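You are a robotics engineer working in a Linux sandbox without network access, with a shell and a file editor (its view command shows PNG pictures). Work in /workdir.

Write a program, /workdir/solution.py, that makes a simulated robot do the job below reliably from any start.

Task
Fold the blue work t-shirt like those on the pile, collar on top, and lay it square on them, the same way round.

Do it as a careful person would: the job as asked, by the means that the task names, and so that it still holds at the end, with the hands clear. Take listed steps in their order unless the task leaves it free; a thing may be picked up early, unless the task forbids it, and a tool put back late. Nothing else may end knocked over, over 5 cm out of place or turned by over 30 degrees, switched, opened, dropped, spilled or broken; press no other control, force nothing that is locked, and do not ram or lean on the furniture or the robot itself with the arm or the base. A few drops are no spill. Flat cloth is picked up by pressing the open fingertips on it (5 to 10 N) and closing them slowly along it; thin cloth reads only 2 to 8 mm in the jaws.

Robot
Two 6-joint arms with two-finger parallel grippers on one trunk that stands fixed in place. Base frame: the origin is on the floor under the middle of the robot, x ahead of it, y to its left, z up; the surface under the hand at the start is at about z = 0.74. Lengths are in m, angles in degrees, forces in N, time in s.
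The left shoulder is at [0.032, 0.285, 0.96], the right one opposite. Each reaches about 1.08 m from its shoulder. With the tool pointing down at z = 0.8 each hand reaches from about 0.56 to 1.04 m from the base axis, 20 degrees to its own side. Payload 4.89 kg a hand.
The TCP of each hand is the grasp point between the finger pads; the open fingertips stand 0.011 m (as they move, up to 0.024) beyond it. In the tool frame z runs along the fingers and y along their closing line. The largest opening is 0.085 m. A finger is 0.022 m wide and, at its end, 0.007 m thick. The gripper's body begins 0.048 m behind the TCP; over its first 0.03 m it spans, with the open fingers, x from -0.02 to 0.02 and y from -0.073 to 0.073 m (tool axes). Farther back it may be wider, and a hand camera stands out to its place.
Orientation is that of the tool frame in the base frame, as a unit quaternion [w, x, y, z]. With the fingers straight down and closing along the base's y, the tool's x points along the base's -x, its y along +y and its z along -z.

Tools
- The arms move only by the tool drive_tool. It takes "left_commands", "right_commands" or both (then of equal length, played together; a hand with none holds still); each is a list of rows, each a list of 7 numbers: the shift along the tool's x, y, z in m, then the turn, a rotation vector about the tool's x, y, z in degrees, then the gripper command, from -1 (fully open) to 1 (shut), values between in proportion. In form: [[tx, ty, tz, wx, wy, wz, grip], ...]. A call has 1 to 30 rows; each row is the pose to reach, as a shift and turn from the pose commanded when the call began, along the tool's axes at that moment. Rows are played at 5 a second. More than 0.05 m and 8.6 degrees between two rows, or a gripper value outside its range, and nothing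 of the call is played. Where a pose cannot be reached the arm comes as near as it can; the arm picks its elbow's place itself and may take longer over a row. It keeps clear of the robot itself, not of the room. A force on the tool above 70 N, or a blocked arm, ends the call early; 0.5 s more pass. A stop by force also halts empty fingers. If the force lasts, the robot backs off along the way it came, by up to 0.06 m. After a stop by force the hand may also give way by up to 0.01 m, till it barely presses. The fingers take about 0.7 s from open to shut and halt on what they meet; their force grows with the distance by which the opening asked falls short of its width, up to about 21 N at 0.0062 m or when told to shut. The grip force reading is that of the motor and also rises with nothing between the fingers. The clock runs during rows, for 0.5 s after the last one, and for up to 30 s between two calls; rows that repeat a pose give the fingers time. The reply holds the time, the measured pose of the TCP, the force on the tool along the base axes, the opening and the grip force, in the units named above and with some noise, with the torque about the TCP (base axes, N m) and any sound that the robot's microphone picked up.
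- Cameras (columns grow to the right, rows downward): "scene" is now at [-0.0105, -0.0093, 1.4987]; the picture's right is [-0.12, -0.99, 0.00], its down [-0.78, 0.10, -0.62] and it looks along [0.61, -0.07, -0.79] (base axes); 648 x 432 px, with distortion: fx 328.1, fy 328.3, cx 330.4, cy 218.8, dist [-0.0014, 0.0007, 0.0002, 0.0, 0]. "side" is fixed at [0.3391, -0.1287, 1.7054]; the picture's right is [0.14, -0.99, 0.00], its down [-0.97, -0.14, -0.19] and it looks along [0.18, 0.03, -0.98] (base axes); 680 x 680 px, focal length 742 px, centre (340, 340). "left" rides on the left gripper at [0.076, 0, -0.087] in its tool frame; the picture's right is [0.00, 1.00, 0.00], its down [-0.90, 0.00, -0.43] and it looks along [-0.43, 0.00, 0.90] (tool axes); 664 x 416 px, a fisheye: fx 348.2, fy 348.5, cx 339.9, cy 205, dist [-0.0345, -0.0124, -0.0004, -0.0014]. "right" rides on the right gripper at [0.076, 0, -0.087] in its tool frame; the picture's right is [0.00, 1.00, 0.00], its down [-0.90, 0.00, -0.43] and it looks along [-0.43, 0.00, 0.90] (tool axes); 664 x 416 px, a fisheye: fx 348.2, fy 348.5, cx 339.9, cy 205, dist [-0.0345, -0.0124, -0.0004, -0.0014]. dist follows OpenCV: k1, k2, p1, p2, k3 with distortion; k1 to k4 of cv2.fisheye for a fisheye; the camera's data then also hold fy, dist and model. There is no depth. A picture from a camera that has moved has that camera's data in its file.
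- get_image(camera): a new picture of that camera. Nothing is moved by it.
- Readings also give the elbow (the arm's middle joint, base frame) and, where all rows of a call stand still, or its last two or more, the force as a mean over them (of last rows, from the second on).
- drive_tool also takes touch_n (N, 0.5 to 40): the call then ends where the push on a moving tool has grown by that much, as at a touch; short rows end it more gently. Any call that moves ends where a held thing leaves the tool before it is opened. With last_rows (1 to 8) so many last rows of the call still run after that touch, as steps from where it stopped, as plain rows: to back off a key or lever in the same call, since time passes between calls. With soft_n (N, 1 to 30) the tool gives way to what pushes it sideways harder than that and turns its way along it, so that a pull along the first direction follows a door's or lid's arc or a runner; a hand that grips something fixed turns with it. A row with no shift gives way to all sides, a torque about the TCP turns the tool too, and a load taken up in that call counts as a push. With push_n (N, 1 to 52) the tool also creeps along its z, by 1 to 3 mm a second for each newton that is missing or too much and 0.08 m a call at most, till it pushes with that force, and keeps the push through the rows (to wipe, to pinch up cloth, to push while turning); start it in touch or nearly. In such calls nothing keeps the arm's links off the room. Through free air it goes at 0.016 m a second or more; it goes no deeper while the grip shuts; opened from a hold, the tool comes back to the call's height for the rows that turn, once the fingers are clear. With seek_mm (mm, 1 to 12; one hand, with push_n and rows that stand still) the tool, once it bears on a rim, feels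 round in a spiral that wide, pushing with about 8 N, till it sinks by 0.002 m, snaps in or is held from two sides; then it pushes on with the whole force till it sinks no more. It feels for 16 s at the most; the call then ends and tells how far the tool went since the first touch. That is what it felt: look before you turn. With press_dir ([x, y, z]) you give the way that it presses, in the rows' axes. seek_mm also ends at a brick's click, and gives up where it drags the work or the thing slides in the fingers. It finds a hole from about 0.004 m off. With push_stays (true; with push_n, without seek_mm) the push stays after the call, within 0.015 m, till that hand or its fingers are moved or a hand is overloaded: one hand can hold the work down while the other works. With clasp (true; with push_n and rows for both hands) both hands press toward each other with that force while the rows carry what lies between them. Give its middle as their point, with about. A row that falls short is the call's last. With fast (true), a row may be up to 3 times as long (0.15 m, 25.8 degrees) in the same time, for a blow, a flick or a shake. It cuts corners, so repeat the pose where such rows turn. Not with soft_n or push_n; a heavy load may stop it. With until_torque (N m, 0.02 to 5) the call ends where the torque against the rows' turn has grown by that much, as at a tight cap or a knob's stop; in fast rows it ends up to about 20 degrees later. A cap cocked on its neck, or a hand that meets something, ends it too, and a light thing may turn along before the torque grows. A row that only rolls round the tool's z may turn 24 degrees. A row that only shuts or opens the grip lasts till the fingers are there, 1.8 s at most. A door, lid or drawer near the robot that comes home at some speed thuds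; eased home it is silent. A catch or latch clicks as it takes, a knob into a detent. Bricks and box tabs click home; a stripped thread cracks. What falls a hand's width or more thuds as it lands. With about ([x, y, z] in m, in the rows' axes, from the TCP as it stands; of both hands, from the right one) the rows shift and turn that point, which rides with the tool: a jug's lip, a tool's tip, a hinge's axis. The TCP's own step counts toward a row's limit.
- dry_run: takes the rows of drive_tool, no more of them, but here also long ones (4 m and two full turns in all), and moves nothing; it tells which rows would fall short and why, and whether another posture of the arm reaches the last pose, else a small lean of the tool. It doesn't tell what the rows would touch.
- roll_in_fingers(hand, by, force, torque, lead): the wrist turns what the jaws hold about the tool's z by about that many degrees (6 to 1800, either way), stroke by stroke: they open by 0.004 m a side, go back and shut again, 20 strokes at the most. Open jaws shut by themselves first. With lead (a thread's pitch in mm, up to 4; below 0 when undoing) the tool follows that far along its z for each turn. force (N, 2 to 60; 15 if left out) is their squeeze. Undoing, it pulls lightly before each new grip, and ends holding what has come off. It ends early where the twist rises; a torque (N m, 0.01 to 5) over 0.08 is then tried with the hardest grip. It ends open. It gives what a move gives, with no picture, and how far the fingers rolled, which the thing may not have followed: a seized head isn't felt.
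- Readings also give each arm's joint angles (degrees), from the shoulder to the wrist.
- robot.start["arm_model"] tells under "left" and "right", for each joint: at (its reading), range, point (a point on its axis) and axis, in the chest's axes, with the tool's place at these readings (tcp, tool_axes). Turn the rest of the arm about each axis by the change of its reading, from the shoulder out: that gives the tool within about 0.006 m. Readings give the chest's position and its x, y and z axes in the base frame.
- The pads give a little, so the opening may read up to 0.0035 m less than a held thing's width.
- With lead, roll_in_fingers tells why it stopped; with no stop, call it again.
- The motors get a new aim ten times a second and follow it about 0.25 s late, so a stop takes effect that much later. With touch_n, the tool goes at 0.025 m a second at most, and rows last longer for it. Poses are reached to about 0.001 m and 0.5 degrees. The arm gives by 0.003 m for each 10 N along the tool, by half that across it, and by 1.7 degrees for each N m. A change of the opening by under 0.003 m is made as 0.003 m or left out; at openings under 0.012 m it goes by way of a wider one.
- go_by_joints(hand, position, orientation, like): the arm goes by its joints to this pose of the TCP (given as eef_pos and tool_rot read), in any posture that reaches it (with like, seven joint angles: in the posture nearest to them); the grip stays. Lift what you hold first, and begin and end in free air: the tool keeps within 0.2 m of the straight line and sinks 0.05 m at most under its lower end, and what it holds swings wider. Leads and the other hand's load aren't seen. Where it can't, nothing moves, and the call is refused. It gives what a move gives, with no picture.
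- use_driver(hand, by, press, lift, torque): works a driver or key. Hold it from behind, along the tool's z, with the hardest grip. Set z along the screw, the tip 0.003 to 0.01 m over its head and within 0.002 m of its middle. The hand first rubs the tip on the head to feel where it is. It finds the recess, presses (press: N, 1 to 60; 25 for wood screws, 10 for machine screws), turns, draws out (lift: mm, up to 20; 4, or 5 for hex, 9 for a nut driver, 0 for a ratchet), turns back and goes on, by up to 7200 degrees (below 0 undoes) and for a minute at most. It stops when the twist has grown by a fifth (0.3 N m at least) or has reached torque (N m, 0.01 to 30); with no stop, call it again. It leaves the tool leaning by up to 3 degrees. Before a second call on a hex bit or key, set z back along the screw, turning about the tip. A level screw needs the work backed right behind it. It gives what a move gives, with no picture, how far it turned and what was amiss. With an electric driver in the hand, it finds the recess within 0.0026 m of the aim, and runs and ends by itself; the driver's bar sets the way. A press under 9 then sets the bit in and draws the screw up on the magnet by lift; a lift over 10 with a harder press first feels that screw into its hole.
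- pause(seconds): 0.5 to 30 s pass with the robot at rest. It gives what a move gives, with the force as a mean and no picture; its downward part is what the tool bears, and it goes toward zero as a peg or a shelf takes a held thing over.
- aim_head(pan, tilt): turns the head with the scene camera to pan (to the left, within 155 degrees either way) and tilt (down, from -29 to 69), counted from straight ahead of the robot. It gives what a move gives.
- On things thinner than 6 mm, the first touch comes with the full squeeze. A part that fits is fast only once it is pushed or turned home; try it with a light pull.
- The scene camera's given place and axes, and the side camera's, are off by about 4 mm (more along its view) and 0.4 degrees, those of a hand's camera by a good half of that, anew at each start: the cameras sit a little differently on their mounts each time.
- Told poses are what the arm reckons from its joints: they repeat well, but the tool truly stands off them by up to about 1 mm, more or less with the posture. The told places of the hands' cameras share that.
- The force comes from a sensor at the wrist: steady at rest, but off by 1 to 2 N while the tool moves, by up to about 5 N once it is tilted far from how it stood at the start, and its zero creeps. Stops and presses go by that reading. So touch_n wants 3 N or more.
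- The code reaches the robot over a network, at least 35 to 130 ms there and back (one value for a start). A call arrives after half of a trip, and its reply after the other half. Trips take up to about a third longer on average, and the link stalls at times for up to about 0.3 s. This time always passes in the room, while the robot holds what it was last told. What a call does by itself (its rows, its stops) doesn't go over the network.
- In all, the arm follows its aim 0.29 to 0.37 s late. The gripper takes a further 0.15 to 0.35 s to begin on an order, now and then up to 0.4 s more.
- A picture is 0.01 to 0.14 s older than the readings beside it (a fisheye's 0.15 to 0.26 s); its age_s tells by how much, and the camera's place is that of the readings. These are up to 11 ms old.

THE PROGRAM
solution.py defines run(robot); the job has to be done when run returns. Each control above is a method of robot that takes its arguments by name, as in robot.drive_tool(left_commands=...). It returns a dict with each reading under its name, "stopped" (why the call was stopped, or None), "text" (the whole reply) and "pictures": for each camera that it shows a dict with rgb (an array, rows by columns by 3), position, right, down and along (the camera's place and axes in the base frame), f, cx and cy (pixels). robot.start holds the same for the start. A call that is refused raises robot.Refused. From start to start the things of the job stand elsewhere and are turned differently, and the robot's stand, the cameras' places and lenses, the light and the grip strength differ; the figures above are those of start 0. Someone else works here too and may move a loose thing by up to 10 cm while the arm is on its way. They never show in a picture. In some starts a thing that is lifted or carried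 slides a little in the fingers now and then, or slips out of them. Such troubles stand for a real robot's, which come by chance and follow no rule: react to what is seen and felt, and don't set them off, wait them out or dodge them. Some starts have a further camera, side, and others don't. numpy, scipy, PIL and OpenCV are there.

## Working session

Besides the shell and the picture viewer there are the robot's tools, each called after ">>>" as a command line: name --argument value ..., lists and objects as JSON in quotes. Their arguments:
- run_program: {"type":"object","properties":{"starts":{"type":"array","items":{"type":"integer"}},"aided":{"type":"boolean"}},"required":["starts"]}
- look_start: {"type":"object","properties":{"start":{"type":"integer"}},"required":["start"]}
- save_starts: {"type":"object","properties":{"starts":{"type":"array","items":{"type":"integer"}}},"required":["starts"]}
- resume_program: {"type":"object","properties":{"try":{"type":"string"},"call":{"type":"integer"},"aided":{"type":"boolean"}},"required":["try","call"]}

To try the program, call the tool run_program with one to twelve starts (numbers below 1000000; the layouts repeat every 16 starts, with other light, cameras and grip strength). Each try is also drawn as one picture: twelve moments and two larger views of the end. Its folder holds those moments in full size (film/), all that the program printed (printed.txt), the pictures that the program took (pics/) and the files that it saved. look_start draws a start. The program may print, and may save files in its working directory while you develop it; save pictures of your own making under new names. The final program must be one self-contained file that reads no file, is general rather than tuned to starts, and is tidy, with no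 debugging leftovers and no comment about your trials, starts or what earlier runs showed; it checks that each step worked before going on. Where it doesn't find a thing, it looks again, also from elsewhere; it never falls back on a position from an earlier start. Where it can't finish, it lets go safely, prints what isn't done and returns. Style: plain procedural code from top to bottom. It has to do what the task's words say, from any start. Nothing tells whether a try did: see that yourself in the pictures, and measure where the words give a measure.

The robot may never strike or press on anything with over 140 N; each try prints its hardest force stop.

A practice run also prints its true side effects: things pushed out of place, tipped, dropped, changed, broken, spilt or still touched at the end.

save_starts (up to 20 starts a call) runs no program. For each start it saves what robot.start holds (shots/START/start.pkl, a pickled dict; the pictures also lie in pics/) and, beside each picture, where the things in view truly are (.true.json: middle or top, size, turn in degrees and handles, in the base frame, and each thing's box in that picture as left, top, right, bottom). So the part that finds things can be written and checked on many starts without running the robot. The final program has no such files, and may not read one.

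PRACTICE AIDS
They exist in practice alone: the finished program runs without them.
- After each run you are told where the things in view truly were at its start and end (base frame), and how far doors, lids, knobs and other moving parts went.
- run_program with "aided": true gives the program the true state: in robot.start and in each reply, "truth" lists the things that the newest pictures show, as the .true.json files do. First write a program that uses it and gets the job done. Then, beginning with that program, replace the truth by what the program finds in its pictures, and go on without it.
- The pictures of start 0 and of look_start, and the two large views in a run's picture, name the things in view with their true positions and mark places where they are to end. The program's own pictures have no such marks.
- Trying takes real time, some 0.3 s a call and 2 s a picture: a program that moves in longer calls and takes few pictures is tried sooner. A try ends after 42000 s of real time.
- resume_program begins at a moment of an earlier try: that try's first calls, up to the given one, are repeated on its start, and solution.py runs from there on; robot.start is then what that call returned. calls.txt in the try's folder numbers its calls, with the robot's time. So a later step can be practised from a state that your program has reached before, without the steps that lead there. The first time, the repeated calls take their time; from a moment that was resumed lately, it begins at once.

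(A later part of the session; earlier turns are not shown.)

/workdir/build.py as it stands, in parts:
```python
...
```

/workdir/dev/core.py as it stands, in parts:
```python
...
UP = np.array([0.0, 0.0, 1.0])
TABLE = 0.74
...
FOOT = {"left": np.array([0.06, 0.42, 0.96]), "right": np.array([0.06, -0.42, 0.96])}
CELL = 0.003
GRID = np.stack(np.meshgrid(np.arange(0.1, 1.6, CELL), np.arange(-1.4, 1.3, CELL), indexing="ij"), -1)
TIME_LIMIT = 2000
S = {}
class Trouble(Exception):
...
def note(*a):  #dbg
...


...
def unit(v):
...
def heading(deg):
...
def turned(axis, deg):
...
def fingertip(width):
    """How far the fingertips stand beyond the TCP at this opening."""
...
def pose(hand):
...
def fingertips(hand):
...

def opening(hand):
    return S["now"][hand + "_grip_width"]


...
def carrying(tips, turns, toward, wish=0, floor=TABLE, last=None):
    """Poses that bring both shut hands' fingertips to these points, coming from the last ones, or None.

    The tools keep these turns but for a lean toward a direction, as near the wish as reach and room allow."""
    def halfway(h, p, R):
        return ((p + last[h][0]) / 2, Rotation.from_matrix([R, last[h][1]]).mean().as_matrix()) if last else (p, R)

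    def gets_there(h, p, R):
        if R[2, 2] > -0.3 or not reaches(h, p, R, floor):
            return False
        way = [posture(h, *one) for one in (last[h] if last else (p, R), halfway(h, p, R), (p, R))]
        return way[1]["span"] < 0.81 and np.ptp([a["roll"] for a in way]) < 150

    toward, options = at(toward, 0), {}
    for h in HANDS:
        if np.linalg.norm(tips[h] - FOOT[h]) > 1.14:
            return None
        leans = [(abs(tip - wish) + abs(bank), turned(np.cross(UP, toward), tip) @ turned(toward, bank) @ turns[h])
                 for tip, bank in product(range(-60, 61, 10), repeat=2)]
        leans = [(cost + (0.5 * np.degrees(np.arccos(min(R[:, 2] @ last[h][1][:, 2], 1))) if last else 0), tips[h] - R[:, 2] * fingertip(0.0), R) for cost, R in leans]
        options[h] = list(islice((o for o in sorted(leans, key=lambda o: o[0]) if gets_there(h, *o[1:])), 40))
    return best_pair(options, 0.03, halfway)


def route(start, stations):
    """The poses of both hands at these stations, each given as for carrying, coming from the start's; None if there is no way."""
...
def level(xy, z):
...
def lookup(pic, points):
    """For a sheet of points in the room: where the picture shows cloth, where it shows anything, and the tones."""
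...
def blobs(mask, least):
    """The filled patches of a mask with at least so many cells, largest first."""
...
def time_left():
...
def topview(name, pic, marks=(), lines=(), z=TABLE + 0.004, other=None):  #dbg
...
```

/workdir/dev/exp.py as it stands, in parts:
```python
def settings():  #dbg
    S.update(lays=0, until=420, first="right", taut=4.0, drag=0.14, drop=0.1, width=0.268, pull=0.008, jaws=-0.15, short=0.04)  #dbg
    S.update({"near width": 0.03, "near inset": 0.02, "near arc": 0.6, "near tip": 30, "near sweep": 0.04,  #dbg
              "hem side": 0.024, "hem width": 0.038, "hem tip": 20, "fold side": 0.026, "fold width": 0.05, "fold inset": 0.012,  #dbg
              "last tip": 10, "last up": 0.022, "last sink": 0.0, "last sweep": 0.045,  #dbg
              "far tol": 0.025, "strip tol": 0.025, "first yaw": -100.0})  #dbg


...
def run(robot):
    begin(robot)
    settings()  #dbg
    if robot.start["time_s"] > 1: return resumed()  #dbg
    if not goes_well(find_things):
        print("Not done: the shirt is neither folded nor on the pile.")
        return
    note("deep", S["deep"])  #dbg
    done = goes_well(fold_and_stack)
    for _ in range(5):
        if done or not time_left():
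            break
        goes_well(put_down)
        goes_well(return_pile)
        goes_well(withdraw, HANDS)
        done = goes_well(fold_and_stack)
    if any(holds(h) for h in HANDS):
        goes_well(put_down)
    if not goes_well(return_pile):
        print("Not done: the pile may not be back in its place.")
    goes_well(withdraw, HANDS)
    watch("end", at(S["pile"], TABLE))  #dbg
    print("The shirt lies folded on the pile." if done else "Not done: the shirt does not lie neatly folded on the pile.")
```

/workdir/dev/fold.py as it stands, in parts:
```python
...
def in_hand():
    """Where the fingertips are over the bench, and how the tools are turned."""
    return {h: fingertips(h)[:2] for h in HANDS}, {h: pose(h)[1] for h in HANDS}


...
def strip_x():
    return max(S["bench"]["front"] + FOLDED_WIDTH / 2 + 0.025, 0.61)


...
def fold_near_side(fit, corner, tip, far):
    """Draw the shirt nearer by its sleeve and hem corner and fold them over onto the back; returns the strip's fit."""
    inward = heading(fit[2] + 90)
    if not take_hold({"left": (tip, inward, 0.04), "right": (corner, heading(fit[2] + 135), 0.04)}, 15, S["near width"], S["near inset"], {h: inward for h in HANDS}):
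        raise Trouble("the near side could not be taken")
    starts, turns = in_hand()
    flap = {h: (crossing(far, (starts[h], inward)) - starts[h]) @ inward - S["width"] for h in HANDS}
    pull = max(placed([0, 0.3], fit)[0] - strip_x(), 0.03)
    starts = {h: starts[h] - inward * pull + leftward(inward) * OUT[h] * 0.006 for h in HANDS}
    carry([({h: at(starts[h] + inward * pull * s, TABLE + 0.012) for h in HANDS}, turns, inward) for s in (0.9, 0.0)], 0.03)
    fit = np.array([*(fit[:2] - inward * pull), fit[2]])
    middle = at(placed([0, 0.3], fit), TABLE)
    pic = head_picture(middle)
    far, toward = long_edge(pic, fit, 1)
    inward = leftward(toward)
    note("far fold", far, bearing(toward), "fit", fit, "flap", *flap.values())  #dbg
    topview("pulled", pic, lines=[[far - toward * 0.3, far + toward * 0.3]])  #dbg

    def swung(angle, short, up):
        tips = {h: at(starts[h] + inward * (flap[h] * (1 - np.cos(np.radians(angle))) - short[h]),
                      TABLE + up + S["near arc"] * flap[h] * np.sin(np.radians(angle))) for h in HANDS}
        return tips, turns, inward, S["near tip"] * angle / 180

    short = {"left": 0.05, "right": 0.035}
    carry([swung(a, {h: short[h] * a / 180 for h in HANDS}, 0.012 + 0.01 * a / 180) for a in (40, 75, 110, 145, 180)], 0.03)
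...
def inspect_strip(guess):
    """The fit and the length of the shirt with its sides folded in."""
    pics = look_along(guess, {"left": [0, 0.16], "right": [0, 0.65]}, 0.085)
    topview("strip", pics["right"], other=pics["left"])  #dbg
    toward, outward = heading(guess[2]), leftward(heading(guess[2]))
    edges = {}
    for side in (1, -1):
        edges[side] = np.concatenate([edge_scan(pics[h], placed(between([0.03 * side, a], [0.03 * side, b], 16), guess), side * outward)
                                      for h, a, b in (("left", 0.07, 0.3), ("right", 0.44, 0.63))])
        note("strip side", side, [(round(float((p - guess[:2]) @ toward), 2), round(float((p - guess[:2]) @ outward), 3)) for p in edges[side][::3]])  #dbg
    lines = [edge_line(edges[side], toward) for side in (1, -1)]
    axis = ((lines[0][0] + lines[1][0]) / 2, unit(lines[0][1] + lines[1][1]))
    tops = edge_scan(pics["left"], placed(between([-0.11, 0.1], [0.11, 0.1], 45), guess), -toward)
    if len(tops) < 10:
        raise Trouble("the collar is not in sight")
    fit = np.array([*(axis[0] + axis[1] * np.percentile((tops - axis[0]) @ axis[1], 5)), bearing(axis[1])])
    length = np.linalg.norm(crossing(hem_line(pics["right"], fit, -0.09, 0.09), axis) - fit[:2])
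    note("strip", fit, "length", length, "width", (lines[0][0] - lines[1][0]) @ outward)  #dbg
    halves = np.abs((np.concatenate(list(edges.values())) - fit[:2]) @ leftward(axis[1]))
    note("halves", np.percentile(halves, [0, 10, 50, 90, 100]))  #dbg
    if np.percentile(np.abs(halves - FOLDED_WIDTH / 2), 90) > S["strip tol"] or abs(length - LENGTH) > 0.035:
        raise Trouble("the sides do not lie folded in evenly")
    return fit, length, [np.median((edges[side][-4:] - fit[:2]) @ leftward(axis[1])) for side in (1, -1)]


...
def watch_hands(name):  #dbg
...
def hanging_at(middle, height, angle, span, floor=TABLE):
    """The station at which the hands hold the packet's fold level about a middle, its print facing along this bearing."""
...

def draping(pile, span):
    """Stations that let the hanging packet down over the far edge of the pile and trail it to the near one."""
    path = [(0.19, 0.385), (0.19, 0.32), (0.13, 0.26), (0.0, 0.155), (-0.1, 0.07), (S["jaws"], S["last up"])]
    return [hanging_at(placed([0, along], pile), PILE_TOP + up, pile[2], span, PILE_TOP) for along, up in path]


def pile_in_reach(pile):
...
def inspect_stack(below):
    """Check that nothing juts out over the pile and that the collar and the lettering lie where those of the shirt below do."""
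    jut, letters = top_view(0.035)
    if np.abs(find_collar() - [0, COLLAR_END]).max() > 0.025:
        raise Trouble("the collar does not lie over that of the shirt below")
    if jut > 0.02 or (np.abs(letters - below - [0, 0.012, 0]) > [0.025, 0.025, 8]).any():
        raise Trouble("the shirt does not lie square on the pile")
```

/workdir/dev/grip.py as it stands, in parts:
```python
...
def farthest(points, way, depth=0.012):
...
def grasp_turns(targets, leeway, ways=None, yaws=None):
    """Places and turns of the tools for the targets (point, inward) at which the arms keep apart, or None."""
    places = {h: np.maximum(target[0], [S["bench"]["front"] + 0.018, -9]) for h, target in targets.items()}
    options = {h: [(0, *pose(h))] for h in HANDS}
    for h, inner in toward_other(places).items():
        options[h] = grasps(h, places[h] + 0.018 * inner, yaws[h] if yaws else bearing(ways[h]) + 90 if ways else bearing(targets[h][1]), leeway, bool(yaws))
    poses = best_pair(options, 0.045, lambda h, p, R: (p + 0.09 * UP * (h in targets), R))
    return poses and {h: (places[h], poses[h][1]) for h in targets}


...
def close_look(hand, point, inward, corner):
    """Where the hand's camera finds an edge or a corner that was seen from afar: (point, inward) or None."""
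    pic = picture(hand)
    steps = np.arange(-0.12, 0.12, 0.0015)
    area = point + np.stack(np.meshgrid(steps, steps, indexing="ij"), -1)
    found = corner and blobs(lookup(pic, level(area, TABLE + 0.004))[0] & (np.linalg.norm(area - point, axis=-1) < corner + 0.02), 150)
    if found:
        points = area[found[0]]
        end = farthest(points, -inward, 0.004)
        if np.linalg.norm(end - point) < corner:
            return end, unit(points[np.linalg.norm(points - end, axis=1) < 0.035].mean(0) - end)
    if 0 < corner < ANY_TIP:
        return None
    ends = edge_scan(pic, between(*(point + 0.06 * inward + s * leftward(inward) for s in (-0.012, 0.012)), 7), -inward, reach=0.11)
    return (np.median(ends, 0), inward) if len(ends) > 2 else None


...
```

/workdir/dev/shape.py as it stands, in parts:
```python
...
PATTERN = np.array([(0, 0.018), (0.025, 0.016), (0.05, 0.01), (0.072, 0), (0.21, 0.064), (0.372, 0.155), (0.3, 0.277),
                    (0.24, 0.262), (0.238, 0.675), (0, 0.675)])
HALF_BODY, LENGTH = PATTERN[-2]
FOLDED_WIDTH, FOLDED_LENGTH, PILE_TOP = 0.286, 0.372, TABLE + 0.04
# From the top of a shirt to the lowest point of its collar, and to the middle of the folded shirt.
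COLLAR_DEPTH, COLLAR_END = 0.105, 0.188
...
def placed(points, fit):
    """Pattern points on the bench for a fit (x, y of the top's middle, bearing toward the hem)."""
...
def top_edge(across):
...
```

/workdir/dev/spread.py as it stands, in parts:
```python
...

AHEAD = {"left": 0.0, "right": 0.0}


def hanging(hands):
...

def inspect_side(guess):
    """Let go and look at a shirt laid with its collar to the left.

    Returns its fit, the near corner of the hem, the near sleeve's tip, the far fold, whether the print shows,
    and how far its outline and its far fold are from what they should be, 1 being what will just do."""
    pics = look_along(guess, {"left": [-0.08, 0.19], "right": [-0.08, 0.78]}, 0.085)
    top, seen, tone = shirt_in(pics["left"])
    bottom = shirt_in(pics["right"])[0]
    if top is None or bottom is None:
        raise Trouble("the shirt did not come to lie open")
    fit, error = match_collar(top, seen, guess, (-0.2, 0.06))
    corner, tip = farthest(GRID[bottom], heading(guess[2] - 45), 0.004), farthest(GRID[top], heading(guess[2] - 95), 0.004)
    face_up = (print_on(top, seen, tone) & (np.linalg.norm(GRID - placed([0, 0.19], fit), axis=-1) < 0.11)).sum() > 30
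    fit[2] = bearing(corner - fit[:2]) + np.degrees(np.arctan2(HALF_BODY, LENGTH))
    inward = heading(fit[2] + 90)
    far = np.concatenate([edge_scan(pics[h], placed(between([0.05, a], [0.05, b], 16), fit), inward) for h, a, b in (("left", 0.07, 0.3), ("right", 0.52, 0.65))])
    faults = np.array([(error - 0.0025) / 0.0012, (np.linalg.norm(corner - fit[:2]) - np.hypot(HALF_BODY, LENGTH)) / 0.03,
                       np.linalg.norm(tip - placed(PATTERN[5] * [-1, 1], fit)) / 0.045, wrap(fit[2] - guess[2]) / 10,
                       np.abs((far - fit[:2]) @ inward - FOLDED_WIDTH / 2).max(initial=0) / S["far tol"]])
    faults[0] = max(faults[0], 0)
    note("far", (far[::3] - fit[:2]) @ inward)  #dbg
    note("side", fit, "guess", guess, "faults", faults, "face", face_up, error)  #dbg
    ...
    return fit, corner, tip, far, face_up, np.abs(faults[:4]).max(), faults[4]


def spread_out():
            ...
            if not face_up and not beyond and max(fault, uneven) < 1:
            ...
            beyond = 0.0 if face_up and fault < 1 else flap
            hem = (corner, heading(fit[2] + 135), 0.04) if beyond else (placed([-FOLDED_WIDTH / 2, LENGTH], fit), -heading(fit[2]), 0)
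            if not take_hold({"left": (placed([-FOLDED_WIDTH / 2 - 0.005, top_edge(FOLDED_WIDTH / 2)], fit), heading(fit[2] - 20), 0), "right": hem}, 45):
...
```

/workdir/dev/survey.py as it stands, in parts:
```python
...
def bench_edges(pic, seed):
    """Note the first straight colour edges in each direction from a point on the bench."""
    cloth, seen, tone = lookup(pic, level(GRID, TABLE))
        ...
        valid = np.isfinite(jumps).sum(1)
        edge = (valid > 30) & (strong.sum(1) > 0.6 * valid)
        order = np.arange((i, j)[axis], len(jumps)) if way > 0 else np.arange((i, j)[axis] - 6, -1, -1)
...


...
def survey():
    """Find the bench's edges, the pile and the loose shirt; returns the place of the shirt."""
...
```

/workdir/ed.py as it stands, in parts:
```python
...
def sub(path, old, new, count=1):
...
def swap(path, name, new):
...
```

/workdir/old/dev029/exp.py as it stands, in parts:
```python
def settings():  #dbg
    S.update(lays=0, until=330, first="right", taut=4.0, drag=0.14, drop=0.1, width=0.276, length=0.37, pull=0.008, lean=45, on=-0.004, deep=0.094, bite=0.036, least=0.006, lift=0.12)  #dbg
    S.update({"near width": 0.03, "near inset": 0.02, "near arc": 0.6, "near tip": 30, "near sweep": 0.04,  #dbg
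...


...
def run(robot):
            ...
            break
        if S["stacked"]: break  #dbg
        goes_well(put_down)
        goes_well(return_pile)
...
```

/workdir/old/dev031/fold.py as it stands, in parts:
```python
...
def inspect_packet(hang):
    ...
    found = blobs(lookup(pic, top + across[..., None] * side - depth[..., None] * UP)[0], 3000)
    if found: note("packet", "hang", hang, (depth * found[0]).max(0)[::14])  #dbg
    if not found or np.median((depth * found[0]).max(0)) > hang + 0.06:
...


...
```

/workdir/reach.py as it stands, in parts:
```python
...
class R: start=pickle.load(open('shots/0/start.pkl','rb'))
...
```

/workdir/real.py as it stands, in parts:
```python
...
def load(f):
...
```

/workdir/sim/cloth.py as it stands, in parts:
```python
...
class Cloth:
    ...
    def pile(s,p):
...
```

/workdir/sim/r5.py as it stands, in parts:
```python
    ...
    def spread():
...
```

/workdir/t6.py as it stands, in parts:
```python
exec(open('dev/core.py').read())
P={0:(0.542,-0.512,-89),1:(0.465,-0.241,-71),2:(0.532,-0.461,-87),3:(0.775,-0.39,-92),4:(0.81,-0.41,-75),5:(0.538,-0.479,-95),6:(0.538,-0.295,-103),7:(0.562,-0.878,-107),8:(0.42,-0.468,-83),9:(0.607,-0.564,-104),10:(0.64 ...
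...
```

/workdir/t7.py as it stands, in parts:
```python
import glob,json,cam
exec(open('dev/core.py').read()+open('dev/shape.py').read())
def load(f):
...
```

```bash
cd /workdir && sed -n '/^def draping/,/^def /p' old/dev025/fold.py; cat final.py track.py; python3 final.py 025 5; sed -i 's/"packet"/"last grip"/; s/'"'packet'/'last grip'/" track.py; python3 track.py 025 5
```

```text
def draping(pile, span, turns):
    """Stations that let the hanging packet down over the far edge of the pile and trail it to the near one."""
    path = [(0.2, 0.4), (0.2, 0.33), (0.14, 0.27), (0.0, 0.16), (-0.1, 0.07), (S["jaws"], S["last up"])]
    return [hanging_at(placed([0, along], pile), PILE_TOP + up, pile[2], span + S["pull"], turns, PILE_TOP) for along, up in path]


def pile_in_reach(pile):
import pickle,glob,sys,numpy as np
run=sys.argv[1]
for k in sys.argv[2:]:
    for g in sorted(glob.glob(f'runs/{run}_start{k}/p*.pkl'))[::-1]:
        d=pickle.load(open(g,'rb'))
        if d['piletruth']: break
    t=d['truth']; (c,y)=d['piletruth'][0]
    a=np.array([np.cos(np.radians(y)),np.sin(np.radians(y))]); l=np.array([-a[1],a[0]])
    loc=lambda p: np.round(1000*np.array([(np.array(p[:2])-c[:2])@l,(np.array(p[:2])-c[:2])@a])).astype(int).tolist()
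    C=sorted([loc(p) for p in t['corners']],key=lambda p:(p[1]>0,p[0]))
    print(k,'corners',C,'neck',loc(t['neck']),'H',*[loc(p) for p in t['own_corners'][:2]],'S',*[loc(p) for p in t['own_corners'][2:]],'c',loc(t['centre']),'top %.3f'%(t['top_z']-c[2]-0.01),t['lies_open'])
import pickle,glob,sys,numpy as np,re
run=sys.argv[1]
for k in sys.argv[2:]:
    L=open(f'runs/{run}_start{k}/log.txt').read().split('\n')
    i0=[i for i,l in enumerate(L) if l.startswith('packet')][0]
    pics=[]
    for l in L[i0:]:
        if l.startswith('   pic'): pics.append(int(l.split()[1]))
        if l.startswith('collar'): break
    print('==',k); last=None
    for n in pics:
        d=pickle.load(open(glob.glob(f'runs/{run}_start{k}/p{n:03d}*.pkl')[0],'rb'))
        if not d['piletruth'] or d['camera']!='right': continue
        t=d['truth']; (c,y)=d['piletruth'][0]
        a=np.array([np.cos(np.radians(y)),np.sin(np.radians(y))]); l=np.array([-a[1],a[0]])
        loc=lambda p: np.round(1000*np.array([(np.array(p[:2])-c[:2])@l,(np.array(p[:2])-c[:2])@a]+([p[2]-0.779] if len(p)>2 else []))).astype(int).tolist()
        C=sorted([loc(p[:2]) for p in t['corners']],key=lambda p:(p[1]>0,p[0]))
        print(n,'box',*C,'neck',loc(t['neck']),'H',*[loc(p) for p in t['own_corners'][:2]],'S',*[loc(p) for p in t['own_corners'][2:]],'top %.3f'%(t['top_z']-c[2]-0.01),np.round(c[:2],3),y)
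5 corners [[-131, -180], [136, -173], [-154, 151], [140, 163]] neck [-28, 190] H [120, 109] [-100, 98] S [-28, 98] [17, 114] c [-1, -9] top 0.044 0.33
== 5
19 box [-140, -148] [144, -148] [-153, 154] [139, 167] neck [-30, 190, -2] H [120, 110, 2] [-100, 97, 9] S [-29, 98, 22] [16, 114, 11] top 0.046 [ 0.538 -0.479] -5.0
20 box [-131, -180] [136, -173] [-154, 151] [140, 163] neck [-28, 190, -1] H [120, 109, 2] [-100, 98, 8] S [-28, 98, 20] [17, 114, 9] top 0.044 [ 0.538 -0.479] -5.0
```

```bash
cd /workdir && export OMP_NUM_THREADS=1 && cat > t32.py <<'EOF'
from real import *
import re,inspect,ast
src=inspect.getsource(M.bench_edges)
for run in sorted(glob.glob('runs/026_start*')+glob.glob('runs/031_start*')):
    L=open(run+'/log.txt').read(); l=[x for x in L.split('\n') if x.startswith('survey')][0]
    c=ast.literal_eval(re.sub(r'np.float64\((.*?)\)',r'\1',l[7:l.rindex('[')]))
    heap=max([x[0] for x in c if x[1]>0.02],key=lambda p:p[1])
    pics=[load(f)[0] for f in sorted(glob.glob(run+'/p00[1-5]_scene.pkl'))]; out=[]
    for n in (0,45,60):
        exec(src.replace("0.6 * valid",f"np.maximum(0.6 * valid,{n})"),M.__dict__); S['bench']={}
        for p in pics: M.bench_edges(p,heap)
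        out.append([round(float(S['bench'].get(k,9)),2) for k in ('front','back','left','right')])
    print(run[5:],*out)
EOF
python3 t32.py
```

```text
026_start32 [0.26, 1.03, 0.73, -0.96] [0.26, 1.03, 0.73, -0.96] [0.26, 1.03, 0.73, -0.96]
026_start33 [0.21, 0.99, 0.93, -0.77] [0.21, 0.99, 0.93, -0.77] [0.21, 0.99, 0.93, -0.77]
026_start35 [0.55, 1.34, 0.93, -0.78] [0.55, 1.34, 9.0, -0.78] [0.55, 1.34, 9.0, -0.78]
026_start36 [0.5, 1.28, 9.0, -0.82] [0.5, 1.28, 9.0, -0.82] [0.5, 1.28, 9.0, -0.82]
026_start38 [0.26, 1.05, 9.0, -0.73] [0.26, 1.05, 9.0, -0.73] [0.26, 1.05, 9.0, -0.73]
026_start39 [0.3, 1.08, 0.38, -1.33] [0.3, 1.08, 0.38, -1.33] [0.3, 1.08, 0.38, -1.33]
026_start40 [0.21, 1.0, 0.78, -0.94] [0.21, 1.0, 0.78, -0.94] [0.21, 1.0, 0.78, -0.94]
026_start42 [0.31, 1.1, 0.94, -0.58] [0.31, 1.1, 0.94, -0.78] [0.31, 1.1, 0.94, -0.78]
026_start43 [0.29, 1.05, 0.84, -0.84] [0.29, 1.05, 0.84, -0.84] [0.29, 1.05, 0.84, -0.84]
026_start44 [0.4, 1.18, 0.78, -0.93] [0.4, 1.18, 0.78, -0.93] [0.4, 1.18, 0.78, -0.93]
026_start46 [0.41, 1.2, 0.68, -1.03] [0.41, 1.2, 0.68, -1.03] [0.41, 1.2, 0.68, -1.03]
026_start47 [0.25, 1.02, 0.82, -0.86] [0.25, 1.02, 0.82, -0.86] [0.25, 1.02, 0.82, -0.86]
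031_start48 [0.26, 1.05, 0.74, -0.98] [0.26, 1.05, 0.74, -0.98] [0.26, 1.05, 0.74, -0.98]
031_start49 [0.2, 1.0, 0.95, -0.78] [0.2, 1.0, 0.95, -0.78] [0.2, 1.0, 9.0, -0.78]
031_start51 [0.56, 1.35, 0.94, -0.78] [0.56, 1.35, 0.94, -0.78] [0.56, 1.35, 0.94, -0.78]
031_start52 [0.51, 1.29, 0.88, -0.83] [0.51, 1.29, 0.88, -0.83] [0.51, 1.29, 0.88, -0.83]
031_start53 [0.21, 0.98, 0.77, -0.92] [0.2, 0.98, 0.77, -0.92] [0.2, 0.98, 0.77, -0.92]
031_start55 [0.31, 1.11, 0.38, -1.35] [0.31, 1.11, 0.38, -1.35] [0.31, 1.11, 0.38, -1.35]
031_start56 [0.21, 1.0, 0.81, -0.52] [0.21, 1.0, 0.81, -0.92] [0.21, 1.0, 0.81, -0.92]
031_start57 [0.35, 1.13, 0.72, -0.97] [0.35, 1.13, 0.73, -0.97] [0.35, 1.13, 0.73, -0.97]
031_start58 [0.31, 1.09, 0.94, -0.77] [0.31, 1.09, 0.94, -0.77] [0.3, 1.09, 0.94, -0.77]
031_start60 [0.41, 1.19, 0.78, -0.93] [0.41, 1.19, 0.78, -0.93] [0.41, 1.19, 0.78, -0.93]
031_start62 [0.4, 1.18, 0.69, -1.02] [0.4, 1.18, 0.69, -1.02] [0.4, 1.18, 0.69, -1.02]
031_start63 [0.25, 1.04, 0.83, -0.87] [0.25, 1.04, 0.83, -0.87] [0.25, 1.04, 0.83, -0.87]
```

```bash
cd /workdir && for d in runs/02[1-6]_start* runs/031_start*; do echo -n "${d#runs/}:$(grep -c '^survey' $d/log.txt) "; done; echo; python3 - <<'EOF'
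import cv2,pickle,numpy as np,glob
ims=[]
for r in ('026_start36','026_start38'):
    for f in sorted(glob.glob(f'runs/{r}/p00*_scene.pkl'))[1:4:2]:
        ims.append(cv2.imdecode(pickle.load(open(f,'rb'))['pic']['rgb'],1)[...,::-1])
cv2.imwrite('v/m0.png',np.vstack([np.hstack(ims[:2]),np.hstack(ims[2:])]))
EOF
```

```text
021_start0:1 021_start13:1 021_start2:1 021_start5:1 022_start5:0 023_start5:0 024_start17:1 024_start19:1 024_start23:1 024_start25:2 024_start29:1 025_start5:0 026_start32:1 026_start33:1 026_start35:1 026_start36:2 026_start38:2 026_start39:1 026_start40:1 026_start42:1 026_start43:1 026_start44:1 026_start46:1 026_start47:1 031_start48:1 031_start49:1 031_start51:1 031_start52:1 031_start53:1 031_start55:1 031_start56:1 031_start57:1 031_start58:1 031_start60:1 031_start62:1 031_start63:1 
```

```bash
cd /workdir && python3 - <<'EOF'
import re,ast,numpy as np
t=0
for l in open('runs/025_start5/log.txt'):
    if l.startswith('t='): t=l.split()[0]
    m=re.match(r'\s+truth (\w+) (\[\[.*\]\]) (\[.*?\]) (\S+) (\S+)',l)
    if m:
        c=np.array(ast.literal_eval(m[2])); print(t,m[1],'H',c[:2].tolist(),np.linalg.norm(c[0]-c[1]).round(3),'S',c[2:].tolist(),'neck',m[3])
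EOF
python3 - <<'EOF'
import cv2,numpy as np,glob
d='/workdir/runs/025_start5/'
def crop(n,x0,y0,x1,y1):
    im=cv2.imread(glob.glob(d+f'd{n:03d}*')[0])[y0:y1,x0:x1]; im=(255*(im/255.)**0.55).astype('u1'); return cv2.resize(im,(600,600),interpolation=cv2.INTER_CUBIC)
cv2.imwrite('/workdir/v/m0.png',np.vstack([np.hstack([crop(9,240,130,420,310),crop(11,240,130,420,310),crop(13,230,160,410,340)]),np.hstack([crop(18,205,80,465,340),crop(19,240,150,420,330),crop(20,400,150,680,430)])]))
EOF
```

```text
t=160.7 left H [[0.671, -0.214, 0.747], [0.567, -0.229, 0.763]] 0.106 S [[0.696, 0.298, 0.767], [0.576, 0.323, 0.745]] neck [0.619, 0.44, 0.742]
t=160.7 right H [[0.671, -0.214, 0.747], [0.567, -0.229, 0.763]] 0.106 S [[0.696, 0.298, 0.767], [0.576, 0.323, 0.745]] neck [0.619, 0.44, 0.742]
t=163.7 right H [[0.671, -0.214, 0.747], [0.567, -0.229, 0.763]] 0.106 S [[0.696, 0.298, 0.767], [0.576, 0.323, 0.745]] neck [0.619, 0.44, 0.742]
t=165.5 right H [[0.671, -0.214, 0.747], [0.567, -0.229, 0.763]] 0.106 S [[0.696, 0.298, 0.767], [0.576, 0.323, 0.745]] neck [0.619, 0.44, 0.742]
t=168.2 left H [[0.671, -0.214, 0.747], [0.567, -0.229, 0.763]] 0.106 S [[0.696, 0.298, 0.767], [0.576, 0.323, 0.745]] neck [0.619, 0.44, 0.742]
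t=168.2 right H [[0.671, -0.214, 0.747], [0.567, -0.229, 0.763]] 0.106 S [[0.696, 0.298, 0.767], [0.576, 0.323, 0.745]] neck [0.619, 0.44, 0.742]
t=178.3 left H [[0.69, 0.269, 0.837], [0.575, 0.273, 0.825]] 0.116 S [[0.697, 0.298, 0.767], [0.576, 0.323, 0.745]] neck [0.619, 0.44, 0.742]
t=178.3 right H [[0.69, 0.269, 0.837], [0.575, 0.273, 0.825]] 0.116 S [[0.697, 0.298, 0.767], [0.576, 0.323, 0.745]] neck [0.619, 0.44, 0.742]
t=183.4 left H [[0.685, 0.4, 0.763], [0.584, 0.397, 0.753]] 0.102 S [[0.701, 0.317, 0.754], [0.577, 0.335, 0.745]] neck [0.619, 0.451, 0.742]
t=183.4 right H [[0.685, 0.4, 0.763], [0.584, 0.397, 0.753]] 0.102 S [[0.701, 0.317, 0.754], [0.577, 0.335, 0.745]] neck [0.619, 0.451, 0.742]
t=185.8 left H [[0.685, 0.4, 0.763], [0.584, 0.397, 0.753]] 0.102 S [[0.701, 0.317, 0.754], [0.577, 0.335, 0.745]] neck [0.619, 0.451, 0.742]
t=185.8 right H [[0.685, 0.4, 0.763], [0.584, 0.397, 0.753]] 0.102 S [[0.701, 0.317, 0.754], [0.577, 0.335, 0.745]] neck [0.619, 0.451, 0.742]
t=190.0 left H [[0.687, 0.396, 0.762], [0.583, 0.393, 0.752]] 0.105 S [[0.702, 0.314, 0.754], [0.577, 0.332, 0.745]] neck [0.619, 0.449, 0.742]
t=190.0 right H [[0.687, 0.396, 0.762], [0.583, 0.393, 0.752]] 0.105 S [[0.702, 0.314, 0.754], [0.577, 0.332, 0.745]] neck [0.619, 0.449, 0.742]
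t=194.3 scene H [[0.766, 0.339, 0.901], [0.572, 0.325, 0.889]] 0.195 S [[0.691, 0.316, 0.944], [0.611, 0.296, 0.915]] neck [0.621, 0.294, 0.819]
t=203.9 scene H [[0.744, -0.39, 0.898], [0.723, -0.587, 0.895]] 0.198 S [[0.749, -0.513, 0.925], [0.753, -0.478, 0.912]] neck [0.756, -0.518, 0.832]
t=209.8 scene H [[0.698, -0.391, 0.781], [0.67, -0.591, 0.784]] 0.202 S [[0.689, -0.519, 0.783], [0.707, -0.474, 0.781]] neck [0.745, -0.53, 0.743]
t=213.7 left H [[0.658, -0.369, 0.781], [0.626, -0.587, 0.788]] 0.22 S [[0.633, -0.516, 0.801], [0.653, -0.473, 0.79]] neck [0.725, -0.525, 0.777]
t=213.7 right H [[0.658, -0.369, 0.781], [0.626, -0.587, 0.788]] 0.22 S [[0.633, -0.516, 0.801], [0.653, -0.473, 0.79]] neck [0.725, -0.525, 0.777]
t=223.7 right H [[0.657, -0.369, 0.781], [0.627, -0.587, 0.787]] 0.22 S [[0.633, -0.515, 0.799], [0.653, -0.472, 0.788]] neck [0.725, -0.523, 0.778]
t=225.9 right H [[0.657, -0.369, 0.781], [0.627, -0.587, 0.787]] 0.22 S [[0.633, -0.515, 0.799], [0.653, -0.472, 0.788]] neck [0.725, -0.523, 0.778]
t=227.3 scene H [[0.657, -0.369, 0.781], [0.627, -0.587, 0.787]] 0.22 S [[0.633, -0.515, 0.799], [0.653, -0.472, 0.788]] neck [0.725, -0.523, 0.778]
```

View /workdir/v/m0.png

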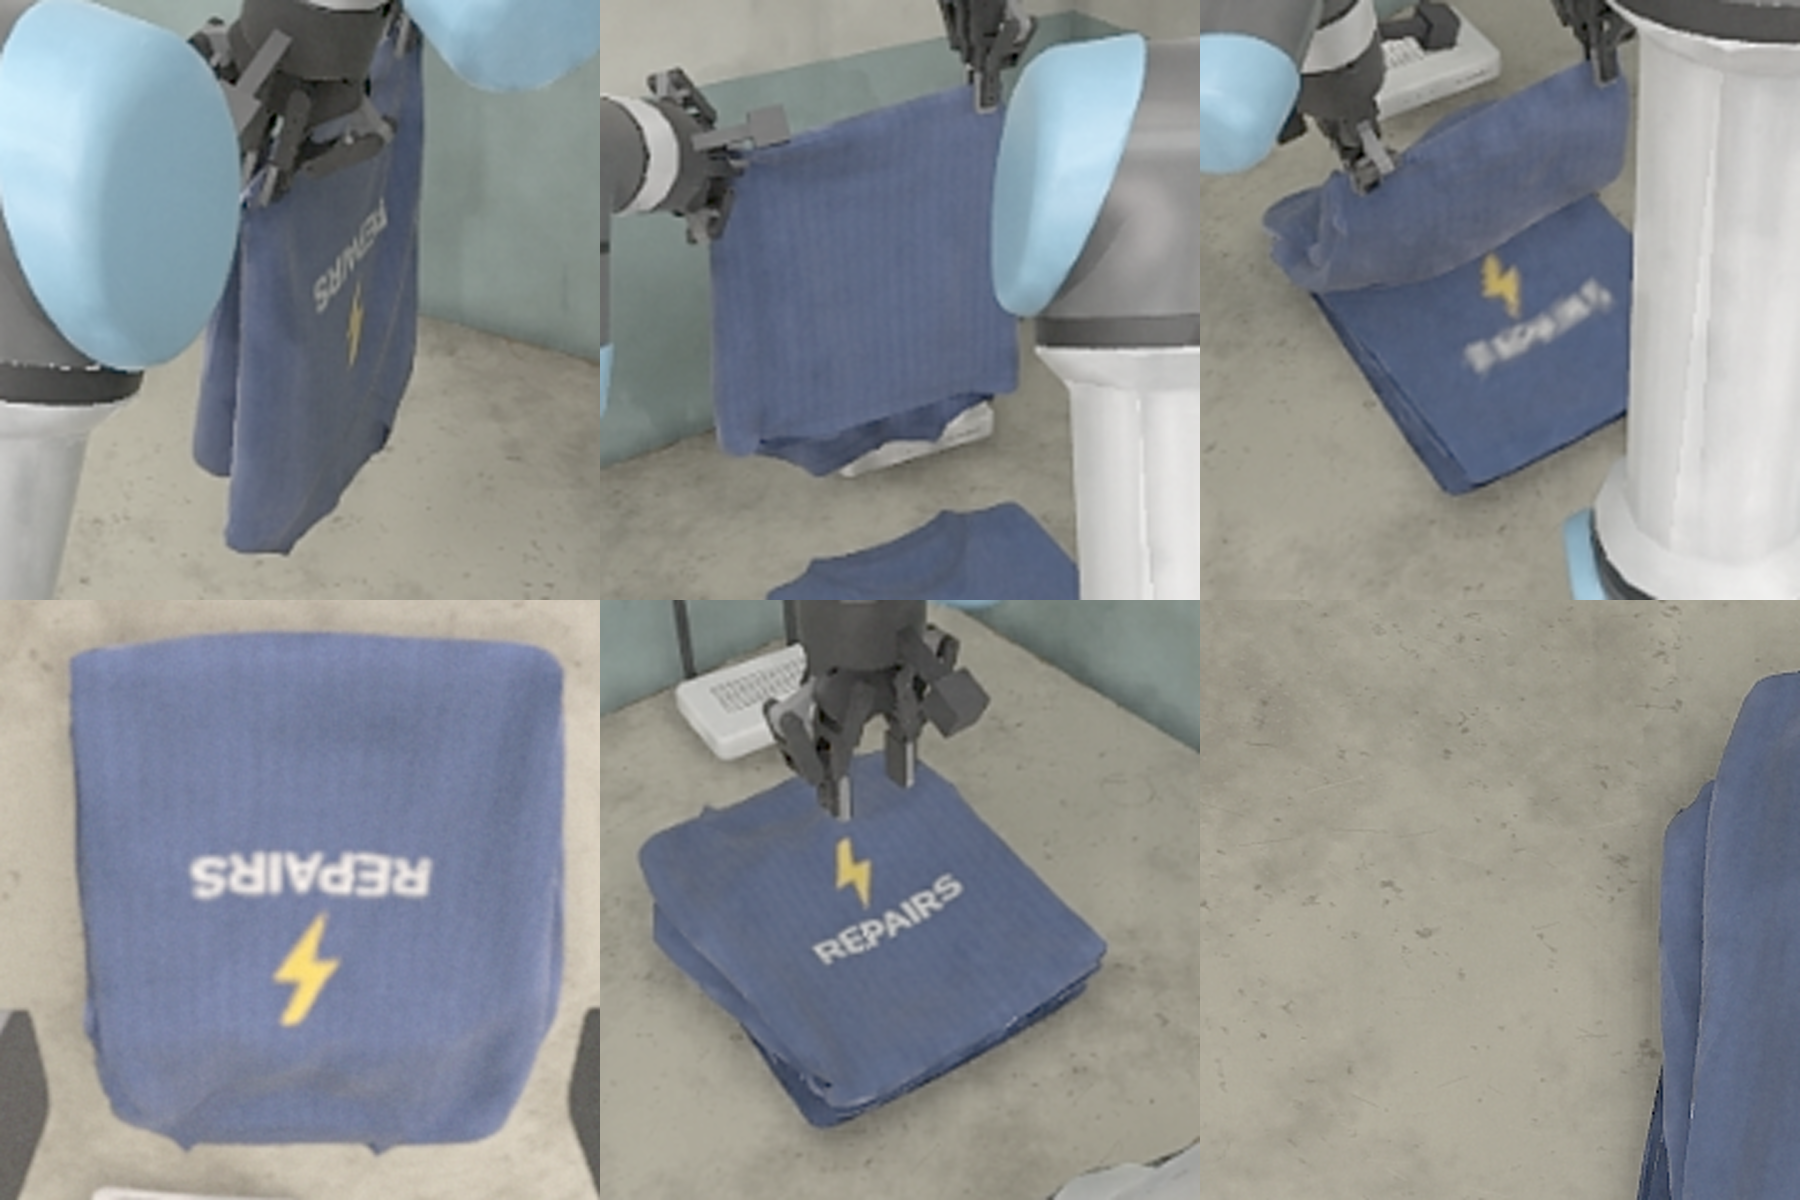

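```bash
cd /workdir && cat > /tmp/e.py <<'EOF'
from ed import sub, swap
# bench edges
sub('dev/survey.py','''        edge = (valid > 30) & (strong.sum(1) > 0.6 * valid)''','''        edge = (valid > 30) & (strong.sum(1) > np.maximum(0.6 * valid, 0 if name == "left" else 50))''')
sub('dev/survey.py','"""Note the first straight colour edges','"""Note the first long, straight colour edges')
# strip width
sub('dev/shape.py','''# From the top of a shirt''','''# The sides are folded in somewhat farther than on the pile, since they widen again while the shirt hangs.
STRIP = 0.268
# From the top of a shirt''')
s=open('dev/spread.py').read().replace('FOLDED_WIDTH / 2','SIDE_FOLD'); open('dev/spread.py','w').write(s)
sub('dev/spread.py','AHEAD = {"left": 0.0, "right": 0.0}\n','AHEAD = {"left": 0.0, "right": 0.0}\nSIDE_FOLD = STRIP / 2 + 0.002\n')
sub('dev/spread.py','placed([-SIDE_FOLD - 0.005, top_edge(SIDE_FOLD)], fit)','placed([-shoulder, top_edge(shoulder)], fit)')
sub('dev/spread.py','placed([-SIDE_FOLD, LENGTH], fit)','placed([-SIDE_FOLD - 0.004, LENGTH], fit)')
sub('dev/spread.py','''            hem = (corner, heading(fit[2] + 135)''','''            shoulder = SIDE_FOLD + (0.008 if beyond else -0.005)
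            hem = (corner, heading(fit[2] + 135)''')
sub('dev/spread.py','np.linalg.norm(tip - placed(PATTERN[5] * [-1, 1], fit)) / 0.045','np.linalg.norm(tip - sleeve_end(fit)) / S["sleeve tol"]')
sub('dev/spread.py','''farthest(GRID[top], heading(guess[2] - 95), 0.004)''','''farthest(GRID[top & (GRID[..., 0] > S["bench"]["front"] + 0.008)], heading(guess[2] - 95), 0.004)''')
sub('dev/spread.py','def inspect_side(guess):','''def sleeve_end(fit):
    """Where the top edge of the near sleeve should end, or leave the bench."""
    across = min(PATTERN[5, 0], placed([0, PATTERN[5, 1]], fit)[0] - S["bench"]["front"] - 0.008)
    return placed([-across, top_edge(across)], fit)


def inspect_side(guess):''')
sub('dev/grip.py','[S["bench"]["front"] + 0.018, -9]','[S["bench"]["front"] + (0.037 if ways else 0.018), -9]')
sub('dev/grip.py','''    found = corner and blobs(lookup(pic, level(area, TABLE + 0.004))[0] & (np.linalg.norm(area - point, axis=-1) < corner + 0.02), 150)''',
'''    near = (np.linalg.norm(area - point, axis=-1) < corner + 0.02) & (area[..., 0] > S["bench"]["front"])
    found = corner and blobs(lookup(pic, level(area, TABLE + 0.004))[0] & near, 150)''')
s=open('dev/fold.py').read().replace('S["width"]','STRIP'); open('dev/fold.py','w').write(s)
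sub('dev/fold.py','{"left": (tip, inward, 0.04),','{"left": (tip, inward, 0.06),')
sub('dev/fold.py','''    starts, turns = in_hand()
    flap =''','''    starts, turns = in_hand()
    slack = sleeve_end(fit) - tip
    starts["left"] += unit(slack) * max(np.linalg.norm(slack) - 0.012, 0)
    note("slack", slack)  #dbg
    flap =''')
sub('dev/fold.py','''    topview("pulled", pic''','''    watch_hands("pulled")  #dbg
    topview("pulled", pic''')
sub('dev/fold.py','- STRIP), 0, 0.06)','- STRIP), 0, 0.085)')
sub('dev/fold.py','halves - FOLDED_WIDTH / 2','halves - STRIP / 2')
# carried point
sub('dev/core.py','''def opening(hand):''','''def held_point(hand):
    """Where the fingertips would be if the tool stood upright about the cloth between the pads."""
    return fingertips(hand) - BITE * (pose(hand)[1][:, 2] + UP)


def opening(hand):''')
sub('dev/core.py','CELL = 0.003\n','BITE = 0.011\nCELL = 0.003\n')
sub('dev/core.py','tips[h] - R[:, 2] * fingertip(0.0), R) for cost, R in leans]','tips[h] + BITE * UP - R[:, 2] * (fingertip(0.0) - BITE), R) for cost, R in leans]')
sub('dev/core.py',"Poses that bring both shut hands' fingertips to these points","Poses that bring both shut hands' held points to these places")
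sub('dev/fold.py','''    """Where the fingertips are over the bench, and how the tools are turned."""
    return {h: fingertips(h)[:2]''','''    """Where the hands hold the cloth over the bench, and how the tools are turned."""
    return {h: held_point(h)[:2]''')
swap('dev/fold.py','draping','''
def draping(pile, span):
    """Stations that let the hanging packet down over the far edge of the pile and trail it to the near one."""
    path = [(0.19, 0.375), (0.19, 0.315), (0.13, 0.255), (0.0, 0.155), (-0.1, 0.07), (S["jaws"], S["last up"])]
    return [hanging_at(placed([0, along], pile), PILE_TOP + up, pile[2], span, PILE_TOP) for along, up in path]
''')
swap('dev/fold.py','pile_in_reach','''
def pile_in_reach(pile):
    """The nearest place to the left at which both hands can lay the shirt on the pile and let go of it without leaning too far."""
    start = carrying(*hanging_at(np.array([0.6, -0.2]), TABLE + 0.42, -20, 0.22))
    for shift in [0.0, *np.arange(0.04, 0.7, 0.03)]:
        for turn in sorted({0.0, *np.clip(np.array([5, 14, 22]) - pile[2], 0, 120 * shift)}):
            trial = pile + [0.01 - 0.12 * shift * (pile[2] > 0), max(shift - 0.02, 0) - 0.01, turn]
            ways = route(start, draping(trial, 0.215) + [hanging_at(placed([0, -0.225], trial), PILE_TOP + S["last up"], trial[2], 0.215, PILE_TOP)])
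            if ways and all(way[0][1][2, 2] < -S["steep"] and way[-1][1][2, 2] < -0.8 for way in ways.values()):
                return pile + [0, shift, turn]
    raise Trouble("the pile is out of reach")
''')
sub('dev/fold.py','if jut > 0.02 or','if jut > 0.022 or')
sub('dev/exp.py','until=420','until=330'); sub('dev/exp.py','width=0.268, ','steep=0.4, ')
sub('dev/exp.py','"far tol": 0.025,','"far tol": 0.025, "sleeve tol": 0.075,')
sub('dev/exp.py','''        if done or not time_left():''','''        if S["stacked"]: break  #dbg
        if done or not time_left():''')
sub('dev/exp.py','''    note("deep", S["deep"])  #dbg\n''','')
EOF
PYTHONPATH=. python3 /tmp/e.py && python3 build.py core shape survey grip spread fold exp res && export OMP_NUM_THREADS=1 && python3 reach.py && sed -i 's/steep=0.4/steep=0.55/' solution.py && python3 reach.py
```

```text
unused: ['TIME_LIMIT']
0 [0.   0.04 0.  ] [[0.67, -0.49, -0.56], [-0.17, -0.0, -0.98]] 0.5
1 [0. 0. 0.] [[-0.16, -0.06, -0.98], [-0.16, -0.06, -0.98]] 0.5
2 [0. 0. 0.] [[0.58, -0.47, -0.66], [-0.17, -0.01, -0.98]] 0.5
3 [ 0.    0.13 15.6 ] [[0.87, -0.14, -0.47], [0.49, 0.12, -0.87]] 0.8
4 [0.   0.13 6.  ] [[0.88, -0.18, -0.43], [0.71, 0.29, -0.64]] 0.7
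5 [0.   0.04 4.8 ] [[0.72, -0.34, -0.6], [-0.17, 0.0, -0.98]] 0.9
6 [0. 0. 0.] [[0.63, -0.14, -0.77], [-0.17, 0.04, -0.98]] 0.5
7 [ 0.   0.4 31. ] [[0.19, -0.74, -0.64], [0.0, 0.0, -1.0]] 2.7
8 [0.   0.22 0.  ] [[0.0, 0.0, -1.0], [-0.17, -0.02, -0.98]] 11.4
9 [ 0.    0.16 19.  ] [[0.6, -0.45, -0.66], [0.0, 0.0, -1.0]] 0.6
10 [0. 0. 0.] [[0.85, -0.15, -0.5], [0.0, 0.0, -1.0]] 0.5
11 [0. 0. 0.] [[0.25, -0.83, -0.5], [0.17, 0.05, -0.98]] 0.5
12 [0.  0.1 9. ] [[0.58, -0.59, -0.56], [0.46, 0.19, -0.87]] 0.8
13 [0. 0. 0.] [[0.17, -0.75, -0.64], [0.0, 0.0, -1.0]] 0.5
14 [0.   0.19 0.  ] [[0.62, -0.61, -0.49], [0.48, 0.15, -0.87]] 1.1
15 [0. 0. 0.] [[0.26, -0.45, -0.85], [0.0, 0.0, -1.0]] 0.5
0 [0.   0.07 4.  ] [[-0.01, -0.87, -0.49], [-0.17, -0.02, -0.98]] 2.1
1 [0. 0. 0.] [[-0.16, -0.06, -0.98], [-0.16, -0.06, -0.98]] 0.5
2 [0. 0. 0.] [[0.58, -0.47, -0.66], [-0.17, -0.01, -0.98]] 0.5
3 [ 0.    0.16 16.  ] [[0.87, 0.04, -0.49], [0.62, 0.16, -0.77]] 1.3
4 [0.   0.22 0.  ] [[0.88, -0.1, -0.47], [0.74, 0.21, -0.64]] 2.6
5 [0.   0.07 0.  ] [[0.83, -0.25, -0.49], [-0.17, 0.02, -0.98]] 1.3
6 [0. 0. 0.] [[0.63, -0.14, -0.77], [-0.17, 0.04, -0.98]] 0.5
7 [ 0.    0.46 22.  ] [[-0.01, -0.87, -0.49], [-0.17, -0.02, -0.98]] 4.8
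8 [0.   0.22 0.  ] [[0.0, 0.0, -1.0], [-0.17, -0.02, -0.98]] 10.9
9 [ 0.    0.19 19.  ] [[0.18, -0.75, -0.63], [0.0, 0.0, -1.0]] 1.5
10 [0. 0. 0.] [[0.85, -0.15, -0.5], [0.0, 0.0, -1.0]] 0.5
11 [0. 0. 0.] [[0.25, -0.83, -0.5], [0.17, 0.05, -0.98]] 0.5
12 [0.   0.13 9.  ] [[0.32, -0.8, -0.5], [0.46, 0.19, -0.87]] 2.0
13 [0.   0.04 0.  ] [[0.06, -0.77, -0.63], [0.0, 0.0, -1.0]] 0.9
14 [0.   0.25 0.  ] [[0.68, -0.32, -0.66], [0.48, 0.15, -0.87]] 2.7
15 [0. 0. 0.] [[0.26, -0.45, -0.85], [0.0, 0.0, -1.0]] 0.5
```

```bash
cd /workdir && python3 build.py core shape survey grip spread fold exp res && export OMP_NUM_THREADS=1 OPENBLAS_NUM_THREADS=1 && cd sim && sed -i 's/h=0.14;/h=0.135;/' r5.py && timeout 570 python3 r5.py 0 3 4 7 8 9 12 14 1 10 2>&1 | cut -c1-420
```

```text
unused: ['TIME_LIMIT']
0 t=121 real=28 [] ['sweep 0.05 left [-0.01 -0.34 -0.94] [-0.01 -0.34 -0.94] right [-0. -0. -1.]', 'sweep 0.045 left [-0.17 -0.   -0.98] [-0.17 -0.17 -0.97] right [-0.17 -0.', 'travel (0, 1) 0.015', 'TROUBLE the shirt does not lie square on the pile']
3 t=108 real=25 [] ['sweep 0.05 left [-0.01 -0.34 -0.94] [-0.01 -0.34 -0.94] right [ 0.02  0.5', 'sweep 0.045 left [-0.17 -0.04 -0.98] [-0.17 -0.04 -0.98] right [-0.17 -0.04', 'TROUBLE the shirt does not lie square on the pile']
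4 t=111 real=24 ['clearance 0.003 [0.79 0.14 0.88] [0.57 0.15 0.88] run>goes_well>fold_and_stack>stack>take_fold><genexpr>>take_hold>hover>travel>move>play', 'clearance 0.003 [0.79 0.14 0.88] [0.57 0.15 0.88] run>goes_well>fold_and_stack>stack>take_fold><genexpr>>take_hold>hover>travel>move>play'] ['sweep 0.05 left [-0.01 -0.34 -0.94] [-0.01 -0.34 -0.94] right [ 0.01  0.34', 'travel (2, 2) 0.003', 'sweep 0.045 left [
7 t=115 real=33 [] ['sweep 0.05 left [ 0.   -0.34 -0.94] [ 0.   -0.34 -0.94] right [ 0.  0. -1.]', 'sweep 0.045 left [-0.12 -0.21 -0.97] [-0.28 -0.25 -0.93] right [-0.17 -0.04', 'TROUBLE the shirt does not lie square on the pile']
8 t=109 real=47 [] ['sweep 0.05 left [-0.01 -0.34 -0.94] [-0.01 -0.34 -0.94] right [ 0.    0.17', 'sweep 0.045 left [-0.17 -0.02 -0.98] [-0.17 -0.02 -0.98] right [-0.34 -0.04', 'TROUBLE the shirt does not lie square on the pile']
9 t=109 real=24 [] ['sweep 0.05 left [-0.01 -0.34 -0.94] [-0.01 -0.34 -0.94] right [ 0.    0.17', 'sweep 0.045 left [-0.17 -0.01 -0.98] [-0.17 -0.01 -0.98] right [-0.17 -0.01', 'TROUBLE the shirt does not lie square on the pile']
12 t=112 real=24 [] ['sweep 0.05 left [-0.01 -0.34 -0.94] [-0.01 -0.34 -0.94] right [ 0.01  0.17', 'sweep 0.045 left [-0.16 -0.07 -0.98] [-0.16 -0.07 -0.98] right [-0.16 -0.07', 'TROUBLE the shirt does not lie square on the pile']
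14 t=113 real=27 [] ['sweep 0.05 left [-0.01 -0.34 -0.94] [-0.01 -0.34 -0.94] right [ 0.    0.17', 'sweep 0.045 left [-0.17 -0.05 -0.98] [-0.17 -0.05 -0.98] right [-0.17 -0.05', 'TROUBLE the shirt does not lie square on the pile']
1 t=85 real=23 [] ['sweep 0.05 left [-0.01 -0.34 -0.94] [-0.01 -0.34 -0.94] right [ 0.    0.17', 'sweep 0.045 left [-0.16 -0.06 -0.98] [-0.32 -0.11 -0.94] right [-0.16 -0.06', 'travel (2, 1) 0.012', 'TROUBLE the shirt does not lie square on the pile']
10 t=87 real=27 [] ['sweep 0.05 left [-0.01 -0.34 -0.94] [-0.01 -0.34 -0.94] right [ 0.01  0.17', 'sweep 0.045 left [-0.17  0.03 -0.98] [-0.17  0.03 -0.98] right [-0.17  0.03', 'TROUBLE the shirt does not lie square on the pile']
```

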